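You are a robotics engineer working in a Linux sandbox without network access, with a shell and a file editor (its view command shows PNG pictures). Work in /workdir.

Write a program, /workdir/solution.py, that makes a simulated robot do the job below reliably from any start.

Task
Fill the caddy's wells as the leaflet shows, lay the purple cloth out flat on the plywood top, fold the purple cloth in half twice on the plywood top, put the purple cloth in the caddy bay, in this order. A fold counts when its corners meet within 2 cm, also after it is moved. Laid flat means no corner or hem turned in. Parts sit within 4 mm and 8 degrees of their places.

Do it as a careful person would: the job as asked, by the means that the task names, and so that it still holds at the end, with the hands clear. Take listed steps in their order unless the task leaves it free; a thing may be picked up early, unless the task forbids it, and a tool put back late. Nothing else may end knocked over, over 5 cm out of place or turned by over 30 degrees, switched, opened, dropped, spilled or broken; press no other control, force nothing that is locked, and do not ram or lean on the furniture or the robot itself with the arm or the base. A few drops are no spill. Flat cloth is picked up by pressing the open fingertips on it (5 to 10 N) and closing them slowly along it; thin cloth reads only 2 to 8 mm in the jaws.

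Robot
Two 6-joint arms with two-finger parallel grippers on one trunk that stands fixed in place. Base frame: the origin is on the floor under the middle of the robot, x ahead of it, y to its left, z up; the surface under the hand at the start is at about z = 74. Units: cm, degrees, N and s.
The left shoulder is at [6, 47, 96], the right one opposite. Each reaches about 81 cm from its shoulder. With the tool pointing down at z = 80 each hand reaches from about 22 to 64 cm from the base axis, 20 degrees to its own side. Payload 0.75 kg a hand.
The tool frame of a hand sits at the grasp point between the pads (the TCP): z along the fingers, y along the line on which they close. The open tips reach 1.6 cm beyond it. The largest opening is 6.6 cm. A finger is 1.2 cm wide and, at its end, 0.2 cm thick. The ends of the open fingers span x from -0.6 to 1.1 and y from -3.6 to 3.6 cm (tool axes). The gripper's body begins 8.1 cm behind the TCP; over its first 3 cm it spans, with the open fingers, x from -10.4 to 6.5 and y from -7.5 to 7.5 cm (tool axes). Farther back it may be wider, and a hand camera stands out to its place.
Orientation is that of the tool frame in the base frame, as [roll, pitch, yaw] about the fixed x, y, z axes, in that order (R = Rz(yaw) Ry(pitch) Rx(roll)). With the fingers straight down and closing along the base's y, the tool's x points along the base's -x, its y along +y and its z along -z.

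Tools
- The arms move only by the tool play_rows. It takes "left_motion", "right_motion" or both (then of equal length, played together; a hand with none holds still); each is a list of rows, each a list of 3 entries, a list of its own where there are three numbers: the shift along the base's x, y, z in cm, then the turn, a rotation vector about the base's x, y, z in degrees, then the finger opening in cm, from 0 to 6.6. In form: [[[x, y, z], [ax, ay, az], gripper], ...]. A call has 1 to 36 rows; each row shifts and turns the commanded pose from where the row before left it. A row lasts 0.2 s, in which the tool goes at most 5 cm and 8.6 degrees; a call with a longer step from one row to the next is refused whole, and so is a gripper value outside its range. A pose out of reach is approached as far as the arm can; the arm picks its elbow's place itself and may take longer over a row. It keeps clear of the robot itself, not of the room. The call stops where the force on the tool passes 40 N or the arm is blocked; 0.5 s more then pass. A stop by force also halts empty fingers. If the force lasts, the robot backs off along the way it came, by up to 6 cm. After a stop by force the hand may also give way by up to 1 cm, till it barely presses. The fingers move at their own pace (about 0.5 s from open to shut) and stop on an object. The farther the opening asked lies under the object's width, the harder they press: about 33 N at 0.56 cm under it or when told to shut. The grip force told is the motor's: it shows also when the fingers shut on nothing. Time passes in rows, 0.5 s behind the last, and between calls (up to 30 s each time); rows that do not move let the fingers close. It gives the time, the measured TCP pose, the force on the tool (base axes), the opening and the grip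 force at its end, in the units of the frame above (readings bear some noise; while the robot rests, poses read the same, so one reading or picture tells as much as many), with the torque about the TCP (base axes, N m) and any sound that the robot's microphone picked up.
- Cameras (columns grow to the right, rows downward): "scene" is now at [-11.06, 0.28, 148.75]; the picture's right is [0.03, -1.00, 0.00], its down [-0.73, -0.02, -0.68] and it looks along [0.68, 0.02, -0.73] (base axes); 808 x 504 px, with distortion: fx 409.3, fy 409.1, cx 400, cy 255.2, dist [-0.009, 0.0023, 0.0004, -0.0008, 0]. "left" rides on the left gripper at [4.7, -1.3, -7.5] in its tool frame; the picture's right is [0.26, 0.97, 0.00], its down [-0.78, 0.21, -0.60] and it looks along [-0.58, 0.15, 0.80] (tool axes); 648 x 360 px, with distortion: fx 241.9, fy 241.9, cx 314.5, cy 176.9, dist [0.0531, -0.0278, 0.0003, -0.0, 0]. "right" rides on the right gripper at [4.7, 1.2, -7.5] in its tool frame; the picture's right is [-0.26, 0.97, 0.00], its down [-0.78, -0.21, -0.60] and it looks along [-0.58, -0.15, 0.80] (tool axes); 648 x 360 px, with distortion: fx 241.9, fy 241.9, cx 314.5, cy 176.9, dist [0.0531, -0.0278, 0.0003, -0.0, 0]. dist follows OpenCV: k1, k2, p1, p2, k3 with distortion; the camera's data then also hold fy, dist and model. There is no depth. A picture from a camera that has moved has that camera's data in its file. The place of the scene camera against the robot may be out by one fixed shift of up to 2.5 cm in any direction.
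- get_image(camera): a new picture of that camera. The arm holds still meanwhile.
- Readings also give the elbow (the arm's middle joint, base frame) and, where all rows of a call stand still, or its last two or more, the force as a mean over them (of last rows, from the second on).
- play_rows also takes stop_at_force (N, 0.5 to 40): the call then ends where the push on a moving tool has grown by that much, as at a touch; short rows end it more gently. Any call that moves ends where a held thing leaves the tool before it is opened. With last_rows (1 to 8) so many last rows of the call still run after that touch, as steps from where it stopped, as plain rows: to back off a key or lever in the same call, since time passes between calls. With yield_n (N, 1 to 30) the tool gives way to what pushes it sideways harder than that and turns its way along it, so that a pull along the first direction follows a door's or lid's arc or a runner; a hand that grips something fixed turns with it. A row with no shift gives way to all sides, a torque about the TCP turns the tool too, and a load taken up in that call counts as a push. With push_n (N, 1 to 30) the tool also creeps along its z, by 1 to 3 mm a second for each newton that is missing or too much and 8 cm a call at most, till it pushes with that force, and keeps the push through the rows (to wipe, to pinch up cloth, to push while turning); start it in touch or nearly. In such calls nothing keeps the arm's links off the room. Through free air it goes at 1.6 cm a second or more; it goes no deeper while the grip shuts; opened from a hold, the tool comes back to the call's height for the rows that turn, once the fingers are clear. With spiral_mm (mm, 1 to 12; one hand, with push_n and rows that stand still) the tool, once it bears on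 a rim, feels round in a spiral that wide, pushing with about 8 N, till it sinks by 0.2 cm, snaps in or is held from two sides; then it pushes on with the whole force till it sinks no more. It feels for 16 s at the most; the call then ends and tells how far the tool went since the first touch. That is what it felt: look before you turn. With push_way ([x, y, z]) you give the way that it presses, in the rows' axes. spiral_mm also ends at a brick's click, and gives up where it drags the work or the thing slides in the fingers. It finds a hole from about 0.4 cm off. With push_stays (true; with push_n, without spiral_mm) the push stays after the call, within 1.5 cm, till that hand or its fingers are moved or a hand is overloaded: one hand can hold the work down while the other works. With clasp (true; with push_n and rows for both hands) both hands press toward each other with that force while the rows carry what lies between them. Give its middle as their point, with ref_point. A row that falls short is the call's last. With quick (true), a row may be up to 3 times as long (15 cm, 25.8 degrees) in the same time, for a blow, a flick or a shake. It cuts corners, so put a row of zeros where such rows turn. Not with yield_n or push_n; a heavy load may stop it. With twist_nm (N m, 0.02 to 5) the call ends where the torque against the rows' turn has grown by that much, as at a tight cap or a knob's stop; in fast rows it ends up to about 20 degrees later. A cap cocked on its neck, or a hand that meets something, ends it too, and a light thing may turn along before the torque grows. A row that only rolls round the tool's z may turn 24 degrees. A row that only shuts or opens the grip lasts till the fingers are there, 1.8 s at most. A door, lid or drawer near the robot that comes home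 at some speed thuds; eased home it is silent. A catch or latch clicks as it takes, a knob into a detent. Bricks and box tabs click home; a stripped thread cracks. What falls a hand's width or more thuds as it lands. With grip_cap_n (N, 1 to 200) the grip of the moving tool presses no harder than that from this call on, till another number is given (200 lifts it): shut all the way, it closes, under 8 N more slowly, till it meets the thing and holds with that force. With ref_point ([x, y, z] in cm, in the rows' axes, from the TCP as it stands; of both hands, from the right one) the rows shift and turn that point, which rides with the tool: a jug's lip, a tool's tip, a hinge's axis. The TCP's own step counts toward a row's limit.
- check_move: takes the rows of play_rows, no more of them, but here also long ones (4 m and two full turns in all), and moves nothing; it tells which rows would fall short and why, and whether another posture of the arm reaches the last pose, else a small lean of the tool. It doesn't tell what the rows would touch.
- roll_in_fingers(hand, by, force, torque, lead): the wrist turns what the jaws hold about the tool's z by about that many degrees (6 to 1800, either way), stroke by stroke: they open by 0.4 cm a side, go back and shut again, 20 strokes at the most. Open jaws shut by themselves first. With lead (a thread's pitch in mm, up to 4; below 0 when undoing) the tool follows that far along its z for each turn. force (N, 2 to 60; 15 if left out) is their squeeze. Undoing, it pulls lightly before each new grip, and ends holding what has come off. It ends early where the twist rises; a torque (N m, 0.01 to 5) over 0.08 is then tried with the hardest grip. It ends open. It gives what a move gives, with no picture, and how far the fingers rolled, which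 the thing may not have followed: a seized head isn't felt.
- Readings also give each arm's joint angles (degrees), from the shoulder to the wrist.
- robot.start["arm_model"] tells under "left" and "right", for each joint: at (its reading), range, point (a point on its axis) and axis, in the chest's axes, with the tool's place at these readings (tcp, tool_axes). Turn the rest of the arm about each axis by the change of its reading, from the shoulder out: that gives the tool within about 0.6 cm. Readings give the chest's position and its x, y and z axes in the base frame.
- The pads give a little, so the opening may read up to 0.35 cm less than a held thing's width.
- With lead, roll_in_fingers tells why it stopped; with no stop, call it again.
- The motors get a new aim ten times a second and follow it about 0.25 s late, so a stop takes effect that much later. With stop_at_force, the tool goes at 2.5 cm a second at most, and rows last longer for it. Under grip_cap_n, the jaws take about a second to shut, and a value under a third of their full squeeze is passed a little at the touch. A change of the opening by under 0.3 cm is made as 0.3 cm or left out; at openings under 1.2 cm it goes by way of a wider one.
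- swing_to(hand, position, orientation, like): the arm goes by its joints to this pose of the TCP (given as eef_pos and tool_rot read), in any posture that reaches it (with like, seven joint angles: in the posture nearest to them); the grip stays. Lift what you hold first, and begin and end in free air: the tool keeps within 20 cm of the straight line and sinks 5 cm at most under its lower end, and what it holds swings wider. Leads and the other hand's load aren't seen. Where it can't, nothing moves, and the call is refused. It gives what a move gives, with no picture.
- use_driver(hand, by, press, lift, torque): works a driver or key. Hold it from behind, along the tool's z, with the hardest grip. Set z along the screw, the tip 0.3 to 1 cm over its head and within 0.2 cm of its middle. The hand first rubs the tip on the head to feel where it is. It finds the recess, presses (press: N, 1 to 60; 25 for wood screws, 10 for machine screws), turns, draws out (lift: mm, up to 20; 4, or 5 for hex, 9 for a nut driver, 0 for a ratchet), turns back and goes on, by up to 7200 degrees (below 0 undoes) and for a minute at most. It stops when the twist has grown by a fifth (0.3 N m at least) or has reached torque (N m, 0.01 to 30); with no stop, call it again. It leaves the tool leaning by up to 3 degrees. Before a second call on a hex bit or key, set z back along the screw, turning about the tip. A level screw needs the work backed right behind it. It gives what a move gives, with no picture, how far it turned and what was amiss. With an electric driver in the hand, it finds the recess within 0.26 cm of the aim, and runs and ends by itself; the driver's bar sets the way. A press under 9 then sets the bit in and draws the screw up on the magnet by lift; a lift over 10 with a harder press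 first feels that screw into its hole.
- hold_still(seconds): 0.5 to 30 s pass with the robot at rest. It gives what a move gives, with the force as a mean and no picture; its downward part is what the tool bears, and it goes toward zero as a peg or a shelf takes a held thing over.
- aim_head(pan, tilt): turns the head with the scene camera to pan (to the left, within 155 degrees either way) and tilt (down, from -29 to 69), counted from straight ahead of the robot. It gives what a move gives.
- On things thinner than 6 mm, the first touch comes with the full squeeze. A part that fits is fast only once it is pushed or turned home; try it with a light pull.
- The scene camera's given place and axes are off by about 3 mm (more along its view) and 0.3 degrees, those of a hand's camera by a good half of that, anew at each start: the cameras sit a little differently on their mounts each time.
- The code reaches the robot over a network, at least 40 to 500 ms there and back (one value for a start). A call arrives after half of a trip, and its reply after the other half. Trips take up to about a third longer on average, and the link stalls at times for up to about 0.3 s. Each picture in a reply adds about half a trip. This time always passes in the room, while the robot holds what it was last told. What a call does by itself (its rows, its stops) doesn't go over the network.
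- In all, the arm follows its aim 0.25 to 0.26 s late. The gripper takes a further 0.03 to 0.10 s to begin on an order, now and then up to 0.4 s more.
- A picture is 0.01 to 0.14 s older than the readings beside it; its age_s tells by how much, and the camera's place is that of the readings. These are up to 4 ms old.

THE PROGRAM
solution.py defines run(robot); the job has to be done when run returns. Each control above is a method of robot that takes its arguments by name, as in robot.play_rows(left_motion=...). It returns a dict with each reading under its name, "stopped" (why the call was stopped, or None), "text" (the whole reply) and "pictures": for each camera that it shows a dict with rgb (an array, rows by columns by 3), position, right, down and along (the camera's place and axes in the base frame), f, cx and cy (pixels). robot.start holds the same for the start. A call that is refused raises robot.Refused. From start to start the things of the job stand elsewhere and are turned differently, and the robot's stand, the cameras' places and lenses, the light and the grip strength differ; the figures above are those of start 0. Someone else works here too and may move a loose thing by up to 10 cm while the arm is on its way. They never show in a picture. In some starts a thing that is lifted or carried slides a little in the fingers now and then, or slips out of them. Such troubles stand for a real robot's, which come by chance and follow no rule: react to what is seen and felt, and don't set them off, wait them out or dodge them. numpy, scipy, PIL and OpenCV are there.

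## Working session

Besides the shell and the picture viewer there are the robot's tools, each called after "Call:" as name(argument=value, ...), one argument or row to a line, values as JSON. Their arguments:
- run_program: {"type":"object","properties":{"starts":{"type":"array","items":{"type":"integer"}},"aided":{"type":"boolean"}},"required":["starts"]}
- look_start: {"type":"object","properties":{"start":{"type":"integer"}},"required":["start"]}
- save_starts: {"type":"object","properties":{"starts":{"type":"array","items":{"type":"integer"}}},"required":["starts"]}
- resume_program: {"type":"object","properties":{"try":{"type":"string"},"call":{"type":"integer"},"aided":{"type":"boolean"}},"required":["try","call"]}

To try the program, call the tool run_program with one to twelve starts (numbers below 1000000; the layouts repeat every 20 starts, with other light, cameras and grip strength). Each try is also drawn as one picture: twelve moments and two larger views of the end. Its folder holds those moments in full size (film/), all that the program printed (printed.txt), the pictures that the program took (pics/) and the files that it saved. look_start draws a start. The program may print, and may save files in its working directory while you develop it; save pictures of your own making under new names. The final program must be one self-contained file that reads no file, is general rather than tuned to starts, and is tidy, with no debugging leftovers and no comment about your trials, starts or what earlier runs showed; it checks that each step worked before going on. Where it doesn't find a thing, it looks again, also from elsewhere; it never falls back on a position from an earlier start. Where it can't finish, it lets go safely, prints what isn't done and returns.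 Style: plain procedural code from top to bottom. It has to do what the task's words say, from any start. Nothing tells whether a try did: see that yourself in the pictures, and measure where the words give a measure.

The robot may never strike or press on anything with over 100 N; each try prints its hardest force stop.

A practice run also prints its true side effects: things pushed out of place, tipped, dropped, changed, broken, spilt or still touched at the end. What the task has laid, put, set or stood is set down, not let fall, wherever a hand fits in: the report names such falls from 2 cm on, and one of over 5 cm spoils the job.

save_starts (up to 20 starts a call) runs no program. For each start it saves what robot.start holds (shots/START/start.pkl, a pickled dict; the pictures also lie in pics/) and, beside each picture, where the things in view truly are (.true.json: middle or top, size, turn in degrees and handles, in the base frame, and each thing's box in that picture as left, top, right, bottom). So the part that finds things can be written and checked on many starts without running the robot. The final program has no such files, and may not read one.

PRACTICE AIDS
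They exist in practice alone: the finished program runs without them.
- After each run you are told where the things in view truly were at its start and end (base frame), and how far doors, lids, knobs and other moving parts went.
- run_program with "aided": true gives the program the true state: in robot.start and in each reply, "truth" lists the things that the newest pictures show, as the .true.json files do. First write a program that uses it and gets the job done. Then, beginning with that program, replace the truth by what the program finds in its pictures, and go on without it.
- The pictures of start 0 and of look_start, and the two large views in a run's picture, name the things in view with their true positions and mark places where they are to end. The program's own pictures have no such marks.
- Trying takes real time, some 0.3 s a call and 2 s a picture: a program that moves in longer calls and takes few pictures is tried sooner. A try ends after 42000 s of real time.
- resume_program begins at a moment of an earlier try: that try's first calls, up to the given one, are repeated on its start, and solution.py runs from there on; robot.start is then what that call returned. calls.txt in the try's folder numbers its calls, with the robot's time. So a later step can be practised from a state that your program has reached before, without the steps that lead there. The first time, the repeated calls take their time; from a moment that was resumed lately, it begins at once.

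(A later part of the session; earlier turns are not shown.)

```bash
cd /workdir && wc -l src/*.py && ls tmp | grep src_v | tail -3
```

```text
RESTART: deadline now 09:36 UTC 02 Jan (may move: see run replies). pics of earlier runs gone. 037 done
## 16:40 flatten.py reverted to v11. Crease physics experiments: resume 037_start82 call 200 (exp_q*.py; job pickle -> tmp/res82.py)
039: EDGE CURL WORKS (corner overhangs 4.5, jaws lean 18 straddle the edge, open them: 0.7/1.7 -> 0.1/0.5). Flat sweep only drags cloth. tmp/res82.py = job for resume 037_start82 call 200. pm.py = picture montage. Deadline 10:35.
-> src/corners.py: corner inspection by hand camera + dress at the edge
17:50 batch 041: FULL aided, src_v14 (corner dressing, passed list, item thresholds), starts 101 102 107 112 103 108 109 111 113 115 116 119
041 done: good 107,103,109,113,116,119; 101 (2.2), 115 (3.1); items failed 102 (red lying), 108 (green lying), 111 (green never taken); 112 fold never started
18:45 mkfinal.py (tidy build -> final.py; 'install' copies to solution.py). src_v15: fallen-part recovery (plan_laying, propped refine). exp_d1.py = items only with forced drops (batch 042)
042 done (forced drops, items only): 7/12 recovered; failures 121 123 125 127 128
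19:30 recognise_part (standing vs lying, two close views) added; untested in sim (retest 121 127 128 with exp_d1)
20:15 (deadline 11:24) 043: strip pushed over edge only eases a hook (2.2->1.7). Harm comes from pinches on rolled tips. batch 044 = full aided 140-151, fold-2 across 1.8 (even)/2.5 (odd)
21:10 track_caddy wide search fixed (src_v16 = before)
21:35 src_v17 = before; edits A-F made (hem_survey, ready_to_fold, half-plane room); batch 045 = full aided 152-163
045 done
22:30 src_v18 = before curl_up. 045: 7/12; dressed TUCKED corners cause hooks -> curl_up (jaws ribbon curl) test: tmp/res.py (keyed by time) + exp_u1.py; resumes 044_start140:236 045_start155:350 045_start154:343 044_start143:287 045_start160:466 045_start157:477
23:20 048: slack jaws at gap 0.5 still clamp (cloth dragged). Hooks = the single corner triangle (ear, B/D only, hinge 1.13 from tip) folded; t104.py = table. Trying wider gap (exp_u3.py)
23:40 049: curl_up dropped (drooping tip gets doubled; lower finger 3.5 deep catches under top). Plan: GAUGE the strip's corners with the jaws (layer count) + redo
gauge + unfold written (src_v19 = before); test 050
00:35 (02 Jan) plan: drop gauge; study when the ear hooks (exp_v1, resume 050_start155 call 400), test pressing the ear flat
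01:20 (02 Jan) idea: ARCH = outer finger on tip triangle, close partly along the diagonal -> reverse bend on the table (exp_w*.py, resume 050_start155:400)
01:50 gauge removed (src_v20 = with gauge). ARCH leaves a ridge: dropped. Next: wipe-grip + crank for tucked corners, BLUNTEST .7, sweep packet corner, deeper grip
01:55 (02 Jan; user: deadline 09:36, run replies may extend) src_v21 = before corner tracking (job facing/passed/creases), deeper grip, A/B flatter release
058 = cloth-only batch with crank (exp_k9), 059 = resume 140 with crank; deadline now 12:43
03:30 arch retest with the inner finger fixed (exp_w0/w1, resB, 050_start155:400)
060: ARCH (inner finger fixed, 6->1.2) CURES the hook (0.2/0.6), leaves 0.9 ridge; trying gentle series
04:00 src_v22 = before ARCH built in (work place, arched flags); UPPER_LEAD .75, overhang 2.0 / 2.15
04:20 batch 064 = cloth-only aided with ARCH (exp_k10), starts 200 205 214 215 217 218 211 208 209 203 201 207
   190 src/base.py
   159 src/caddy.py
    76 src/calib.py
   139 src/camera.py
   148 src/clothsee.py
    47 src/colours.py
   153 src/dev.py
   377 src/fill.py
   457 src/flatten.py
    89 src/fold.py
   140 src/grasp.py
   127 src/items.py
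    73 src/main.py
   283 src/motion.py
   242 src/packet.py
   216 src/partsee.py
   151 src/room.py
   160 src/touch.py
  3227 total
src_v7
src_v8
src_v9
```

```bash
cd /workdir && cat src/flatten.py
```

```text
# ------------------------------------------------- laying the cloth out flat

# Drawn along the top, the cloth rolls off the flaps that lie under its trailing side by this share of the way.
UNROLLING = 0.38
HOLD_INSET, ROOM_SIZE = 2.5, (100, 130)
ROOM_CORNER = np.array([0.0, -30.0])
CORNER_REACH, CURL_OPENING, FARTHEST_PUSH, RIPPLED_HEM = 20.9, 3.0, 61.5, 28.85
# How far a good corner's tip may fall short of where its hems meet, before and after it has been arched.
BLUNTEST = (0.75, 1.35)
ARCH_INSET, ARCH_WIDE, ARCH_NARROW = 0.8, 6.0, 1.2


def as_complex(points):
    return np.asarray(points, float) @ [1, 1j]


def room_maps(job, keep_in_view=True):
    """Over a grid of the top: by how much each place is out of bounds for the cloth, and for the fingers that draw it."""
    points = lattice(range(ROOM_SIZE[0]), range(ROOM_SIZE[1]), [0]) + at_height(ROOM_CORNER, job["table"])
    hidden = 0 if keep_in_view else job["top"][:, 0].min() + 2.5 - near_edge(job)
    edge, leaflet = inside_top(job, points + [hidden, 0, 0]), leaflet_distance(job, points)
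    caddy = caddy_local(job, points)[:, 1] - CADDY_HALF[1]
    reach = np.linalg.norm((points - SHOULDER["left"])[:, :2], axis=1)
    parts = box_distance(caddy_local(job, points)[:, :2], (BAY_END, -CADDY_HALF[1]), CADDY_HALF)
    for_cloth = np.max([0.5 - edge, 1.5 - caddy, 2.5 - leaflet], 0)
    for_fingers = np.max([4.5 - edge, 4 - caddy, 7 - parts, 7 - leaflet, reach - 65, 25 - reach, NEAREST_X - points[:, 0]], 0)
    return [np.maximum(excess, 0).reshape(ROOM_SIZE) for excess in (for_cloth, for_fingers)]


def excess_at(room, places):
    x, y = places.real - ROOM_CORNER[0] + 0.5, places.imag - ROOM_CORNER[1] + 0.5
    return room[np.clip(x.astype(int), 0, ROOM_SIZE[0] - 1), np.clip(y.astype(int), 0, ROOM_SIZE[1] - 1)]


def holds_on(outline):
    """Places near the cloth's rim for a finger, and for every fifth degree sixteen of them that would push little cloth ahead."""
    places = outline - HOLD_INSET * normals_of(outline, 8)
    places = np.vstack([places[::3]] + [tip["xy"] + direction(tip["inward"]) * HOLD_INSET / math.sin(math.radians(max(tip["angle"], 50) / 2))
                                        for tip in tips_of(outline) for _ in range(3)])
    places = places[depths_in(outline, places) > HOLD_INSET - 0.5]
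    ways = np.array([direction(way) for way in range(0, 360, 5)])
    ahead = depths_in(outline[::4], (places[:, None] + 7.5 * ways).reshape(-1, 2)).reshape(-1, len(ways))
    pushed = ndimage.maximum_filter1d(ahead, 17, mode="wrap")
    table = []
    for way, excess in zip(ways, pushed.T):
        fit = np.flatnonzero(excess <= max(0, excess.min()))
        fit = fit[np.argsort(places[fit] @ turned(way, 90))]
        table.append(fit[np.linspace(0, len(fit) - 1, 16).round().astype(int)])
    return places, np.array(table)


def forget_corners(job):
    """The cloth's corners are counted anticlockwise from the one that points to job["facing"]; nothing is known of them yet."""
    job.update(facing=0.0, passed=np.zeros(4, bool), arched=np.zeros(4, bool))


def cloth_model(job, outline, was_flat, within=1.2):
    """The cloth as the planner sees it: rim points with their normals and what they lack, and holds, all from its middle.

    The robot's platform hides the near strip of the top; a cloth that was flat is taken to be so there."""
    seen = (outline[:, 0] > PLATFORM[1][0] + 6) | (inside_top(job, outline) > 1.2)
    squares = squares_for(outline, seen)
    job["facing"] += wrap(squares[0][1] + 45 - job["facing"], 90)
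    lacks = np.array([ndimage.uniform_filter1d(lacks_of(outline, *square), 3, mode="wrap") for square in squares])
    lack = np.where(lacks.max(0) > np.where(seen, within, 12 if was_flat else 2), lacks.max(0), 0)
    if not lack.any():
        corners = box_corners(*squares[0], (CLOTH_SIDE, CLOTH_SIDE))
        outline = np.linspace(corners, np.roll(corners, -1, 0), 120, endpoint=False, axis=1).reshape(-1, 2)
        lack, lacks = np.zeros(len(outline)), np.zeros((1, len(outline)))
    middle = middle_of(outline)
    rank = 10 * lack + np.linalg.norm(outline - middle, axis=1)
    picks = [group[np.argmax(rank[group])] for group in np.array_split(np.arange(len(outline)), 30)]
    places, table = holds_on(outline)
    rim, normal, holds = as_complex(outline[picks] - middle), as_complex(normals_of(outline)[picks]), as_complex(places - middle)
    under = (rim - holds[:, None]) / normal
    over_flap = np.abs(under - np.clip(under.real, 0, lacks[0, picks])) < 1.8
    pinned = (over_flap & (lacks[0, picks] > 2)) @ ((normal[:, None] / normal).real > 0.7)
    return {"middle": as_complex(middle), "square": squares[0], "lacks": lack, "rim": rim, "normal": normal, "lack": lack[picks],
            "holds": holds, "table": table, "beside": np.argmin(np.abs(under), 1), "unrolling": UNROLLING * np.where(pinned, 0.3, 1),
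            "spread": 11.5 * (area_of(outline) / CLOTH_SIDE ** 2) ** 0.25}


def tried_slides(cloth, rooms, goal, period, plans):
    """The cost of each plan of three slides (heading against the cloth, choice of hold, length), and each slide's ends and spin."""
    count = len(plans)
    middle, spin = np.full(count, cloth["middle"]), np.ones(count, complex)
    opened, cost, ends = np.zeros((count, len(cloth["rim"]))), np.zeros(count), []
    wanted = np.where(cloth["lack"] > 0, 1.2 * cloth["lack"] + 1.2, 0)
    for weight, (way, choice, length) in zip((1, 1, 2), plans.transpose(1, 2, 0)):
        index = cloth["table"][np.round(way / 5).astype(int) % 72, np.clip(choice * 16, 0, 15).astype(int)]
        length = np.where(length > 2, length, 0)
        rim = cloth["rim"] + cloth["normal"] * np.minimum(opened, cloth["lack"])
        hold = cloth["holds"][index] + (rim - cloth["rim"])[np.arange(count), cloth["beside"][index]]
        pull, start = spin * np.exp(1j * np.radians(way)), middle + spin * hold
        off, first, travel = np.angle(spin * hold / pull), spin, 0
        for share in (1 / 3, 2 / 3, 1):
            before, facing = middle[:, None] + spin[:, None] * rim, spin[:, None] * cloth["normal"]
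            swung = 2 * np.arctan(np.tan(off / 2) * np.exp(-share * length * np.abs(hold) / (np.abs(hold) ** 2 + cloth["spread"] ** 2)))
            finger, spin = start + pull * length * share, first * np.exp(1j * (swung - off))
            middle = finger - spin * hold
            after = middle[:, None] + spin[:, None] * rim
            travel = travel - ((after - before) * facing.conj()).real
            outside = excess_at(rooms[0], after).max(1)
            cost += 0.15 * outside + 0.15 * outside ** 2 + 10 * (length > 0) * excess_at(rooms[1], finger)
        opened += cloth["unrolling"][index] * np.maximum(travel - 3, 0)
        left = np.sqrt(np.maximum(wanted - opened, 0)).sum(1)
        astray = (np.abs(middle + spin * (as_complex(cloth["square"][0]) - cloth["middle"]) - as_complex(goal[0]))
                  + 0.3 * np.abs(wrap(cloth["square"][1] + np.degrees(np.angle(spin)) - goal[1], period)))
        stretched = np.maximum(np.abs(finger - as_complex(SHOULDER["left"][:2])) - FARTHEST_PUSH, 0)
        cost += (length > 0) * (0.5 + 0.02 * length + 10 * excess_at(rooms[1], start) + 10 * stretched)
        cost += weight * (left + 0.02 * astray) if wanted.any() else astray * (0.1 if weight == 1 else 1.0)
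        ends.append(np.c_[start, finger, spin])
    return cost + 1000 * (plans[:, 0, 2] <= 2), ends


def slide_toward(job, cloth, goal, period=90):
    """Make the first slide of the best plan, which is bred from random ones. Gives how far it should have turned the cloth."""
    rooms, chance = room_maps(job, cloth["lacks"].any()), np.random.default_rng(int(10 * job["time"]))
    plans = chance.random((15000, 3, 3)) * [360, 1, 40] - [0, 0, 4]
    plans[::2, 2, 2] = plans[::4, 1, 2] = 0
    for width in (1.0, 1.0, 0.7, 0.7, 0.5, 0.3, 0.2, 0.1):
        parents = plans[np.argsort(tried_slides(cloth, rooms, goal, period, plans)[0])[:int(30 + 400 * width)]]
        plans = parents[chance.integers(len(parents), size=5000)]
        plans += chance.normal(size=plans.shape) * [20, 0.25, 5] * width * (chance.random((5000, 3, 1)) < 0.7)
        fresh = chance.random((5000, 3)) < 0.15 * width
        plans[fresh] = chance.random((fresh.sum(), 3)) * [360, 1, 40] - [0, 0, 4]
        plans = np.vstack([parents, plans])
    cost, ends = tried_slides(cloth, rooms, goal, period, plans)
    job["plan"] = [e[np.argmin(cost)] for e in ends]  # DEV
    note("plan", cost.min(), [e.round(0).tolist() for e in job["plan"]])
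    start, end, spin = ends[0][np.argmin(cost)]
    slide(job, np.array([start.real, start.imag]), np.array([end.real, end.imag]))
    job["facing"] += np.angle(spin, deg=True)
    return np.angle(spin, deg=True)


def closer_tip(job, tip):
    """The tip of the cloth as the left hand's camera sees it; None if there is none near its place."""
    rot = pinch_rot(job, "left", tip["xy"], tip["inward"], range(0, 360, 30))[1]
    outline, seen, _ = close_outline(job, "left", tip["xy"], 21, rot)
    tips = [(np.linalg.norm(near["xy"] - tip["xy"]) + abs(wrap(near["inward"] - tip["inward"])) / 20 + near["angle"] / 50, near)
            for near in (tips_of(outline, 3, 150) if seen.any() else []) if seen[near["index"]]]
    cost, near = min(tips, key=lambda choice: choice[0], default=(np.inf, None))
    note("closer", cost, near and near["xy"] - tip["xy"])
    return near if cost < 12 else None


def pinch_tip(job, tip):
    """Pinch the cloth just inside a tip, wider and farther in each time. Gives the hand's orientation if it holds, else None."""
    inward = direction(tip["inward"])
    cost, rot = pinch_rot(job, "left", tip["xy"] + 3 * inward, tip["inward"], range(0, 360, 15))
    for opening in (4.6, 5.6, FULL_OPEN) if cost < 90 else ():
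        pose = tip_pose(job, tip["xy"] + inward * (opening / 2 + 0.6), 0, rot)
        move(job, "left", [raised(pose, 4), raised(pose, 0.2)], opening, step=3)
        if gather(job, ["left"], 6):
            return rot
        move(job, "left", [raised(pose, 3)])
    move(job, "left", [raised(aimed_pose(job, "left"), 6)], FULL_OPEN)
    return None


def hang_and_lay(job, tip):
    """Lift the cloth by a tip till it hangs free, and draw it out on the top with its flaps underneath. Gives where the tip was left."""
    tip = closer_tip(job, tip)
    rot = None if tip is None else pinch_tip(job, tip)
    if rot is None:
        return None
    azimuth = wrap(180 + heading(-rot[:, 0]) - tip["inward"])
    way = direction(0 if abs(azimuth) <= 90 else 180)
    laying = tool_rot(wrap(azimuth, 180))
    middle = np.array([np.clip(job["top"][:, 0].min() + 24, 47, 53), job["top"][:, 1].max() - 15])
    path = [reaching_pose(job, "left", fingertips(job, "left")[:2], 16, rot)]
    path += [reaching_pose(job, "left", middle + way * far, height, laying) for far, height in ((-23.5, 39), (-4.5, 21), (14.5, 3), (17.5, 1))]
    note("lay", way, middle, [round(joint_margin(joints_at(job, "left", *p))) for p in path])
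    held = carry(job, {"left": path}, step=4.2)
    let_go(job, ["left"], way, 3.5)
    return middle + 17.5 * way if held else None


def best_tip(job, outline, last, aside):
    """The tip to lift the cloth by: sharp, within reach, and far from where it was last held or else from its middle.

    With aside, it is the one farthest from the cloth's longest chord instead."""
    anchor = middle_of(outline) - 3 if last is None else last
    room, tips = room_maps(job)[1], tips_of(outline, bluntest=175)
    first = outline[np.argmax(np.linalg.norm(outline - middle_of(outline), axis=1))]
    across = turned(unit(outline[np.argmax(np.linalg.norm(outline - first, axis=1))] - first), 90)
    return max(tips, key=lambda tip: (2 * abs((tip["xy"] - first) @ across) if aside else np.linalg.norm(tip["xy"] - anchor))
               - tip["angle"] / 20 - 3 * excess_at(room, as_complex([tip["xy"] + 3 * direction(tip["inward"])]))[0])


def tuck_of(outline, cloth, aim):
    """Of the stretches of the rim that are turned in, the one that faces most nearly toward aim: its heading, middle and width."""
    normals, ways, lacks = as_complex(normals_of(outline)), np.arange(0, 360, 3), cloth["lacks"]
    shares = np.exp(-(wrap(np.angle(normals, deg=True) - ways[:, None]) / 15) ** 2) * lacks ** 2
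    weights = shares.sum(1)
    peaks = np.flatnonzero((weights == ndimage.maximum_filter1d(weights, 15, mode="wrap")) & (weights > 0.4 * weights.max()))
    share = shares[peaks[np.argmin(np.abs(wrap(ways[peaks] - aim)))]]
    facing, middle = np.angle(share @ normals, deg=True), middle_of(outline)
    far = np.average(outline - middle, 0, share) @ direction(facing)
    return facing, middle + far * direction(facing), lacks[share > 0.2 * share.max()].max()


def corner_of(_, cloth, aim):
    """Of the corners of the cloth's square, the one that points most nearly toward aim: its heading, place and no width."""
    middle, yaw = cloth["square"]
    facing = aim + wrap(yaw + 45 - aim, 90)
    return facing, middle + CORNER_REACH * direction(facing), 0.0


def bring_round(job, outline, part_of, aim, goal, facing):
    """Slide the cloth till the part of its rim that now faces toward aim lies near the goal with that facing.

    Gives that part's heading, place and width, and the outline; or None."""
    for _ in range(10):
        cloth = cloth_model(job, outline, False, 0.8)
        if part_of is tuck_of and not cloth["lack"].any():
            break
        aim, place, width = part_of(outline, cloth, aim)
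        note("tuck", aim, place, width, "goal", goal)
        if abs(wrap(aim - facing)) < 22 and np.linalg.norm(place - goal) < 6.5:
            return aim, place, width, outline
        aim += slide_toward(job, dict(cloth, lack=0 * cloth["lack"], square=(place, aim)), (goal, facing), 360)
        outline = look_at_cloth(job)
        if outline is None:
            break
        _see(job, area_of(outline) / 900, 0, -1)  # DEV
    return None


def bring_to_edge(job, outline, part_of, aim):
    x = max(near_edge(job) + 23, 45)
    return bring_round(job, outline, part_of, aim, np.array([x, left_edge(job, x) - 5]), 90)


def open_over_edge(job, outline, aim):
    """Push a tucked stretch of the rim over the top's left edge, let it drop open there, and draw the cloth back.

    A wide flap is left alone, for its weight would pull the cloth off the top."""
    brought = bring_to_edge(job, outline, tuck_of, aim)
    if brought is not None and brought[2] < 9.5 and area_of(brought[3]) > 0.8 * CLOTH_SIDE ** 2:
        aim, place, width, outline = brought
        start = place - direction(aim) * (np.clip(width, 2, 7) + 6.1)
        end = np.array([place[0], left_edge(job, place[0]) - 2.3])
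        shove(job, start, aim - 90, wrap(90 - aim), end, np.clip(width - 1, 4, 6))
        job["facing"] += 90 - aim
        opposite = end - [0, np.max((start - outline) @ direction(aim)) - 4]
        slide(job, opposite, opposite - [0, 20])


def corner_view(job, corner, azimuths):
    """The handiest pose from which the left hand's camera sees a corner aslant, looking along one of these azimuths; or None."""
    views = []
    for azimuth in azimuths:
        for distance, tilt in ((23, 22), (29, 22), (35, 22), (29, 32)):
            pose = viewing_pose(job, "left", at_height(corner, job["table"]), distance, tool_rot(azimuth, tilt))
            q = joints_at(job, "left", *pose)
            if joint_margin(q) > 2 and q[2] < 143 and clearance(job, pose[0] + hand_points(FULL_OPEN) @ pose[1].T).min() > 2.5:
                views.append((distance + 0.3 * tilt + 0.05 * np.abs(q - job["left"]["q"]).max(), pose))
    return min(views, key=lambda view: view[0], default=(0, None))[1]


def meeting_of_hems(points, corner, inward):
    """Where the two hems meet, of which these points show the straight parts, and the direction into the cloth there; or None."""
    for width in (2.5, 0.8):
        starts, ways = [], []
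        for along in (inward - 45, inward + 45):
            local = turned(points - corner, -along)
            local = local[(np.abs(local[:, 1]) < width) & (local[:, 0] > 4.3) & (local[:, 0] < 13)]
            if len(local) < 10:
                return None
            middle = local.mean(0)
            slope = (local[:, 0] - middle[0]) @ local[:, 1] / (np.sum((local[:, 0] - middle[0]) ** 2) + 10)
            starts.append(corner + turned(middle, along))
            ways.append(turned(unit([1, slope]), along))
        corner = starts[0] + ways[0] * np.linalg.solve(np.c_[ways[0], -ways[1]], starts[1] - starts[0])[0]
        inward = heading(ways[0] + ways[1])
    return corner, inward


def look_at_corner(job, corner, inward, turns):
    """Look at a corner, turned by one of these angles from its inward direction.

    Gives where its hems meet, the direction inward, how far the tip falls short of there, and the picture; or None."""
    pose = corner_view(job, corner + 2 * direction(inward), inward + np.array(turns))
    if pose is None:
        return None
    cross_to(job, "left", pose, FULL_OPEN, rest=2)
    resync(job, ["left"])
    outline, seen, cam = outline_in_hand(job, "left")
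    met = meeting_of_hems(outline[seen], corner, inward)
    if met is None:
        return None
    gaps = np.linalg.norm(outline - met[0], axis=1)
    note("corner", met[0], met[1], "short", gaps.min(), "view", wrap(heading(-pose[1][:, 0]) - inward), seen[np.argmin(gaps)]); _corner_truth(job, met[0])
    return (*met, gaps.min(), cam) if seen[np.argmin(gaps)] else None


def arch_pose(job, corner, inward):
    """The pose with one open fingertip on a corner's tip and the other on its diagonal; None where the hand or the cloth lacks room."""
    centre, beyond = corner + direction(inward) * (ARCH_INSET + ARCH_WIDE / 2), at_height(corner - 2.5 * direction(inward), job["table"])
    cost, rot = pinch_rot(job, "left", centre, inward + 90, (0, -8, 8, 180, 172, 188))
    room = min(beyond[0] - max(NEAREST_X, near_edge(job)), inside_top(job, beyond), caddy_distance(job, beyond), leaflet_distance(job, beyond) - 2)
    note("arch cost", cost, room)
    return tip_pose(job, centre, 0, rot) if cost < 30 and room > 0 else None


def arch_corner(job, pose, inward):
    """A tip that curls under would hook in when it lands in a fold. Push it inward till the cloth arches up, and draw it out again.

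    The hand drifts so that the inner finger never pushes a ripple into the cloth."""
    way = at_height(direction(inward), 0) * (ARCH_WIDE - ARCH_NARROW) / 2
    cross_to(job, "left", raised(pose, 6), ARCH_WIDE)
    touch_down(job, {"left": pose}, ARCH_WIDE, 0.12)
    stroke(job, ["left"], 8, ARCH_NARROW, 0.6 * way)
    _flaps(job, "arched", ["left"], inward)  # DEV
    stroke(job, ["left"], 8, ARCH_WIDE, -1.6 * way)
    lift_off(job, {"left": (pose[0] - way + 3 * UP, pose[1])})
    move(job, "left", [raised(aimed_pose(job, "left"), 5)])


def tend_corner(job, outline, middle, dressings):
    """Look at the corners from outside or from the side, where a raised tip falls short like one that is turned in.

    The first that needs it is dressed or arched. Gives which of the two was done, or None."""
    facings = job["facing"] + 90 * np.arange(4)
    for index in np.argsort(np.abs(wrap(facings - 90))):
        corner, inward = middle + CORNER_REACH * direction(facings[index]), facings[index] + 180
        to_arch = not job["arched"][index] and arch_pose(job, corner, inward) is not None
        if to_arch or (not job["passed"][index] and min(corner[0] - near_edge(job), inside_top(job, corner)) > -2):
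            sight = look_at_corner(job, corner, inward, range(-90, 91, 15)) or look_at_corner(job, corner, inward, range(105, 256, 15))
            note("FAULT", index, sight and sight[2], job["passed"] * 1, job["arched"] * 1); _numbered(job)
            if sight and dressings < 6 and sight[2] > BLUNTEST[int(job["arched"][index])] + 0.1 * dressings:
                dress_corner(job, outline, index)
                return "dressed"
            job["passed"][index] = bool(sight)
            pose = sight and to_arch and arch_pose(job, *sight[:2])
            if pose:
                arch_corner(job, pose, sight[1])
                job["arched"][index] = True
                return "arched"
    return None


def curl_down(job, x, edge):
    """Draw the corner that hangs over the top's edge back with one fingertip, while the other bends it down along the top's side."""
    rot = rot_x(-18) @ tool_rot(0)
    poses = [(np.array([x, edge + out, job["table"] + high]) - rot @ (TIP + [0, CURL_OPENING / 2, 0]), rot)
             for out, high in ((-2.5, 6), (-2, 1), (1, 0.3), (1, -0.7))]
    cross_to(job, "left", poses[0], CURL_OPENING, rest=2)
    resync(job, ["left"])
    move(job, "left", poses[1:2], step=2)
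    arrive(job, {"left": poses[2]}, 0.25, 2, step=1)
    move(job, "left", poses[3:], step=0.5)
    stroke(job, ["left"], 6, CURL_OPENING, [0, -1.0, 0])
    _curling(job, edge)  # DEV
    stroke(job, ["left"], 6, FULL_OPEN, rot[:, 1] * (CURL_OPENING - FULL_OPEN) / 2 - [0, 0.7, 0])
    _curling(job, edge)  # DEV
    pose = aimed_pose(job, "left")
    move(job, "left", [(pose[0] + [0, 1, 2], rot), raised(pose, 8)], rest=2)
    resync(job, ["left"])


def dress_corner(job, outline, index):
    """Open out a corner by bending it down at the top's left edge."""
    brought = bring_to_edge(job, outline, corner_of, job["facing"] + 90 * index)
    sight = brought and look_at_corner(job, brought[1], brought[0] + 180, (180, 165, 195))
    if sight:
        corner, inward, _, cam = sight
        edge = edge_in_hand(job, cam, corner[0], 3)
        shove(job, corner + 9.3 * direction(inward), wrap(inward + 90), wrap(-90 - inward), np.array([corner[0], edge - 2.3]), 2.3)
        curl_down(job, corner[0], edge)
        job["facing"] = 90.0 - 90 * index
        job["passed"][index] = job["arched"][index] = False
        outline = look_at_cloth(job)
    if sight and outline is not None:
        opposite = outline[np.argmin(outline[:, 1])]
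        start = opposite + 4 * unit(middle_of(outline) - opposite)
        slide(job, start, start - [0, 12])


def only_corners_lack(outline, cloth):
    corners = box_corners(*cloth["square"], (CLOTH_SIDE, CLOTH_SIDE))
    lacking = outline[cloth["lacks"] > 0] if cloth["lacks"].any() else corners
    return cloth["lacks"].max() < 3.5 and np.linalg.norm(lacking[:, None] - corners, axis=2).min(1).max() < 8


def rippled_hem(job, middle, yaw):
    """Whether the left or the right hem is seen to be shorter than it would be if it lay smooth."""
    lengths = []
    for side in (1, -1):
        outline, seen, _ = close_outline(job, "left", middle + direction(yaw + 90) * side * 14.5, 28, tool_rot(yaw + 90 * side))
        points = turned(outline[seen] - middle, -yaw)
        lengths += [np.ptp([edge_along(points, 0, end * (HALF - 0.3), side * 12, 16) for end in (-1, 1)])]
    note("SURVEY", np.array(lengths)); _gaps(job, "survey")
    return np.nan_to_num(lengths, nan=CLOTH_SIDE).min() < RIPPLED_HEM


def working_place(job):
    """The middle and yaw at which the left hand reaches all four corners of the flat cloth."""
    return np.array([max(47, near_edge(job) + 19.5), left_edge(job, 47) - 22]), 0.0


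def lay_flat(job, goal):
    """Open the cloth out and bring it to where it can be folded. Gives its middle and yaw there, or None."""
    least, idle, lays, last, lack, cures, dressings, leeway, tours, smoothings = np.inf, 0, 0, None, np.inf, 0, 0, 9, 0, 0
    forget_corners(job)
    for _ in range(80):
        if job["time"] > DEV_LIMIT: return None  # DEV
        outline = look_at_cloth(job)
        if outline is None:
            return None
        share = area_of(outline) / CLOTH_SIDE ** 2
        span = 2 * cv2.minEnclosingCircle(outline.astype(np.float32))[1]
        _see(job, share, span, idle)  # DEV
        stuck = idle >= (2 if share < 0.55 else 3 if share < 0.76 else 7)
        if stuck or share < 0.28 or (0 <= lays < 3 and share < 0.55 and span < 37):
            last = hang_and_lay(job, best_tip(job, outline, last, stuck and share < 0.6))
            least, idle, lays, lack, cures, tours = np.inf, 0, max(lays, 0) + 1, np.inf, 0, 0
            forget_corners(job)
            continue
        cloth = cloth_model(job, outline, lack == 0, 1.6 if lack == 0 else min(1.1 + 0.12 * cures, 1.35))
        if lack == 0 and cloth["lack"].any():
            job["passed"][:] = False
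        if only_corners_lack(outline, cloth):
            tended = tend_corner(job, outline, cloth["square"][0], dressings)
            if tended == "dressed":
                least, idle, lack, dressings = np.inf, 0, np.inf, dressings + 1
            if tended:
                continue
            if job["passed"].all():
                cloth = cloth_model(job, outline, True, 1.8)
        lack, (middle, yaw) = np.sqrt(cloth["lack"]).sum(), cloth["square"]
        note("lack", lack, cloth["lack"].max(), cloth["square"], job["passed"] * 1, job["arched"] * 1)
        to_arch = tours < 4 and not job["arched"].all()
        if lack == 0 and to_arch:
            tours += 1
        elif lack == 0 and place_cost(job, middle, yaw) > goal[2] + leeway:
            note("place", middle - goal[0], yaw, place_cost(job, middle, yaw), goal[2], leeway)
            leeway = min(leeway + 2, 25)
        elif lack == 0:
            if smoothings == 2 or not rippled_hem(job, middle, yaw):
                return middle, yaw
            slide(job, middle + direction(yaw) * (HALF - HOLD_INSET), middle + direction(yaw) * (HALF + 2))
            smoothings += 1
            continue
        idle = 0 if lack < (0.88 if share > 0.6 else 0.94) * least or lack == 0 else idle + 1
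        least, lays, last = min(least, lack), -1, None
        if idle >= (1 if cures else 2) and share > 0.76 and cloth["lack"].max() < (10.5 if share > 0.82 else 6.5):
            open_over_edge(job, outline, -90 if cures else 90)
            cures += 1
        else:
            slide_toward(job, cloth, working_place(job) if to_arch else goal)
        job["passed"] &= lack == 0
    return None
```

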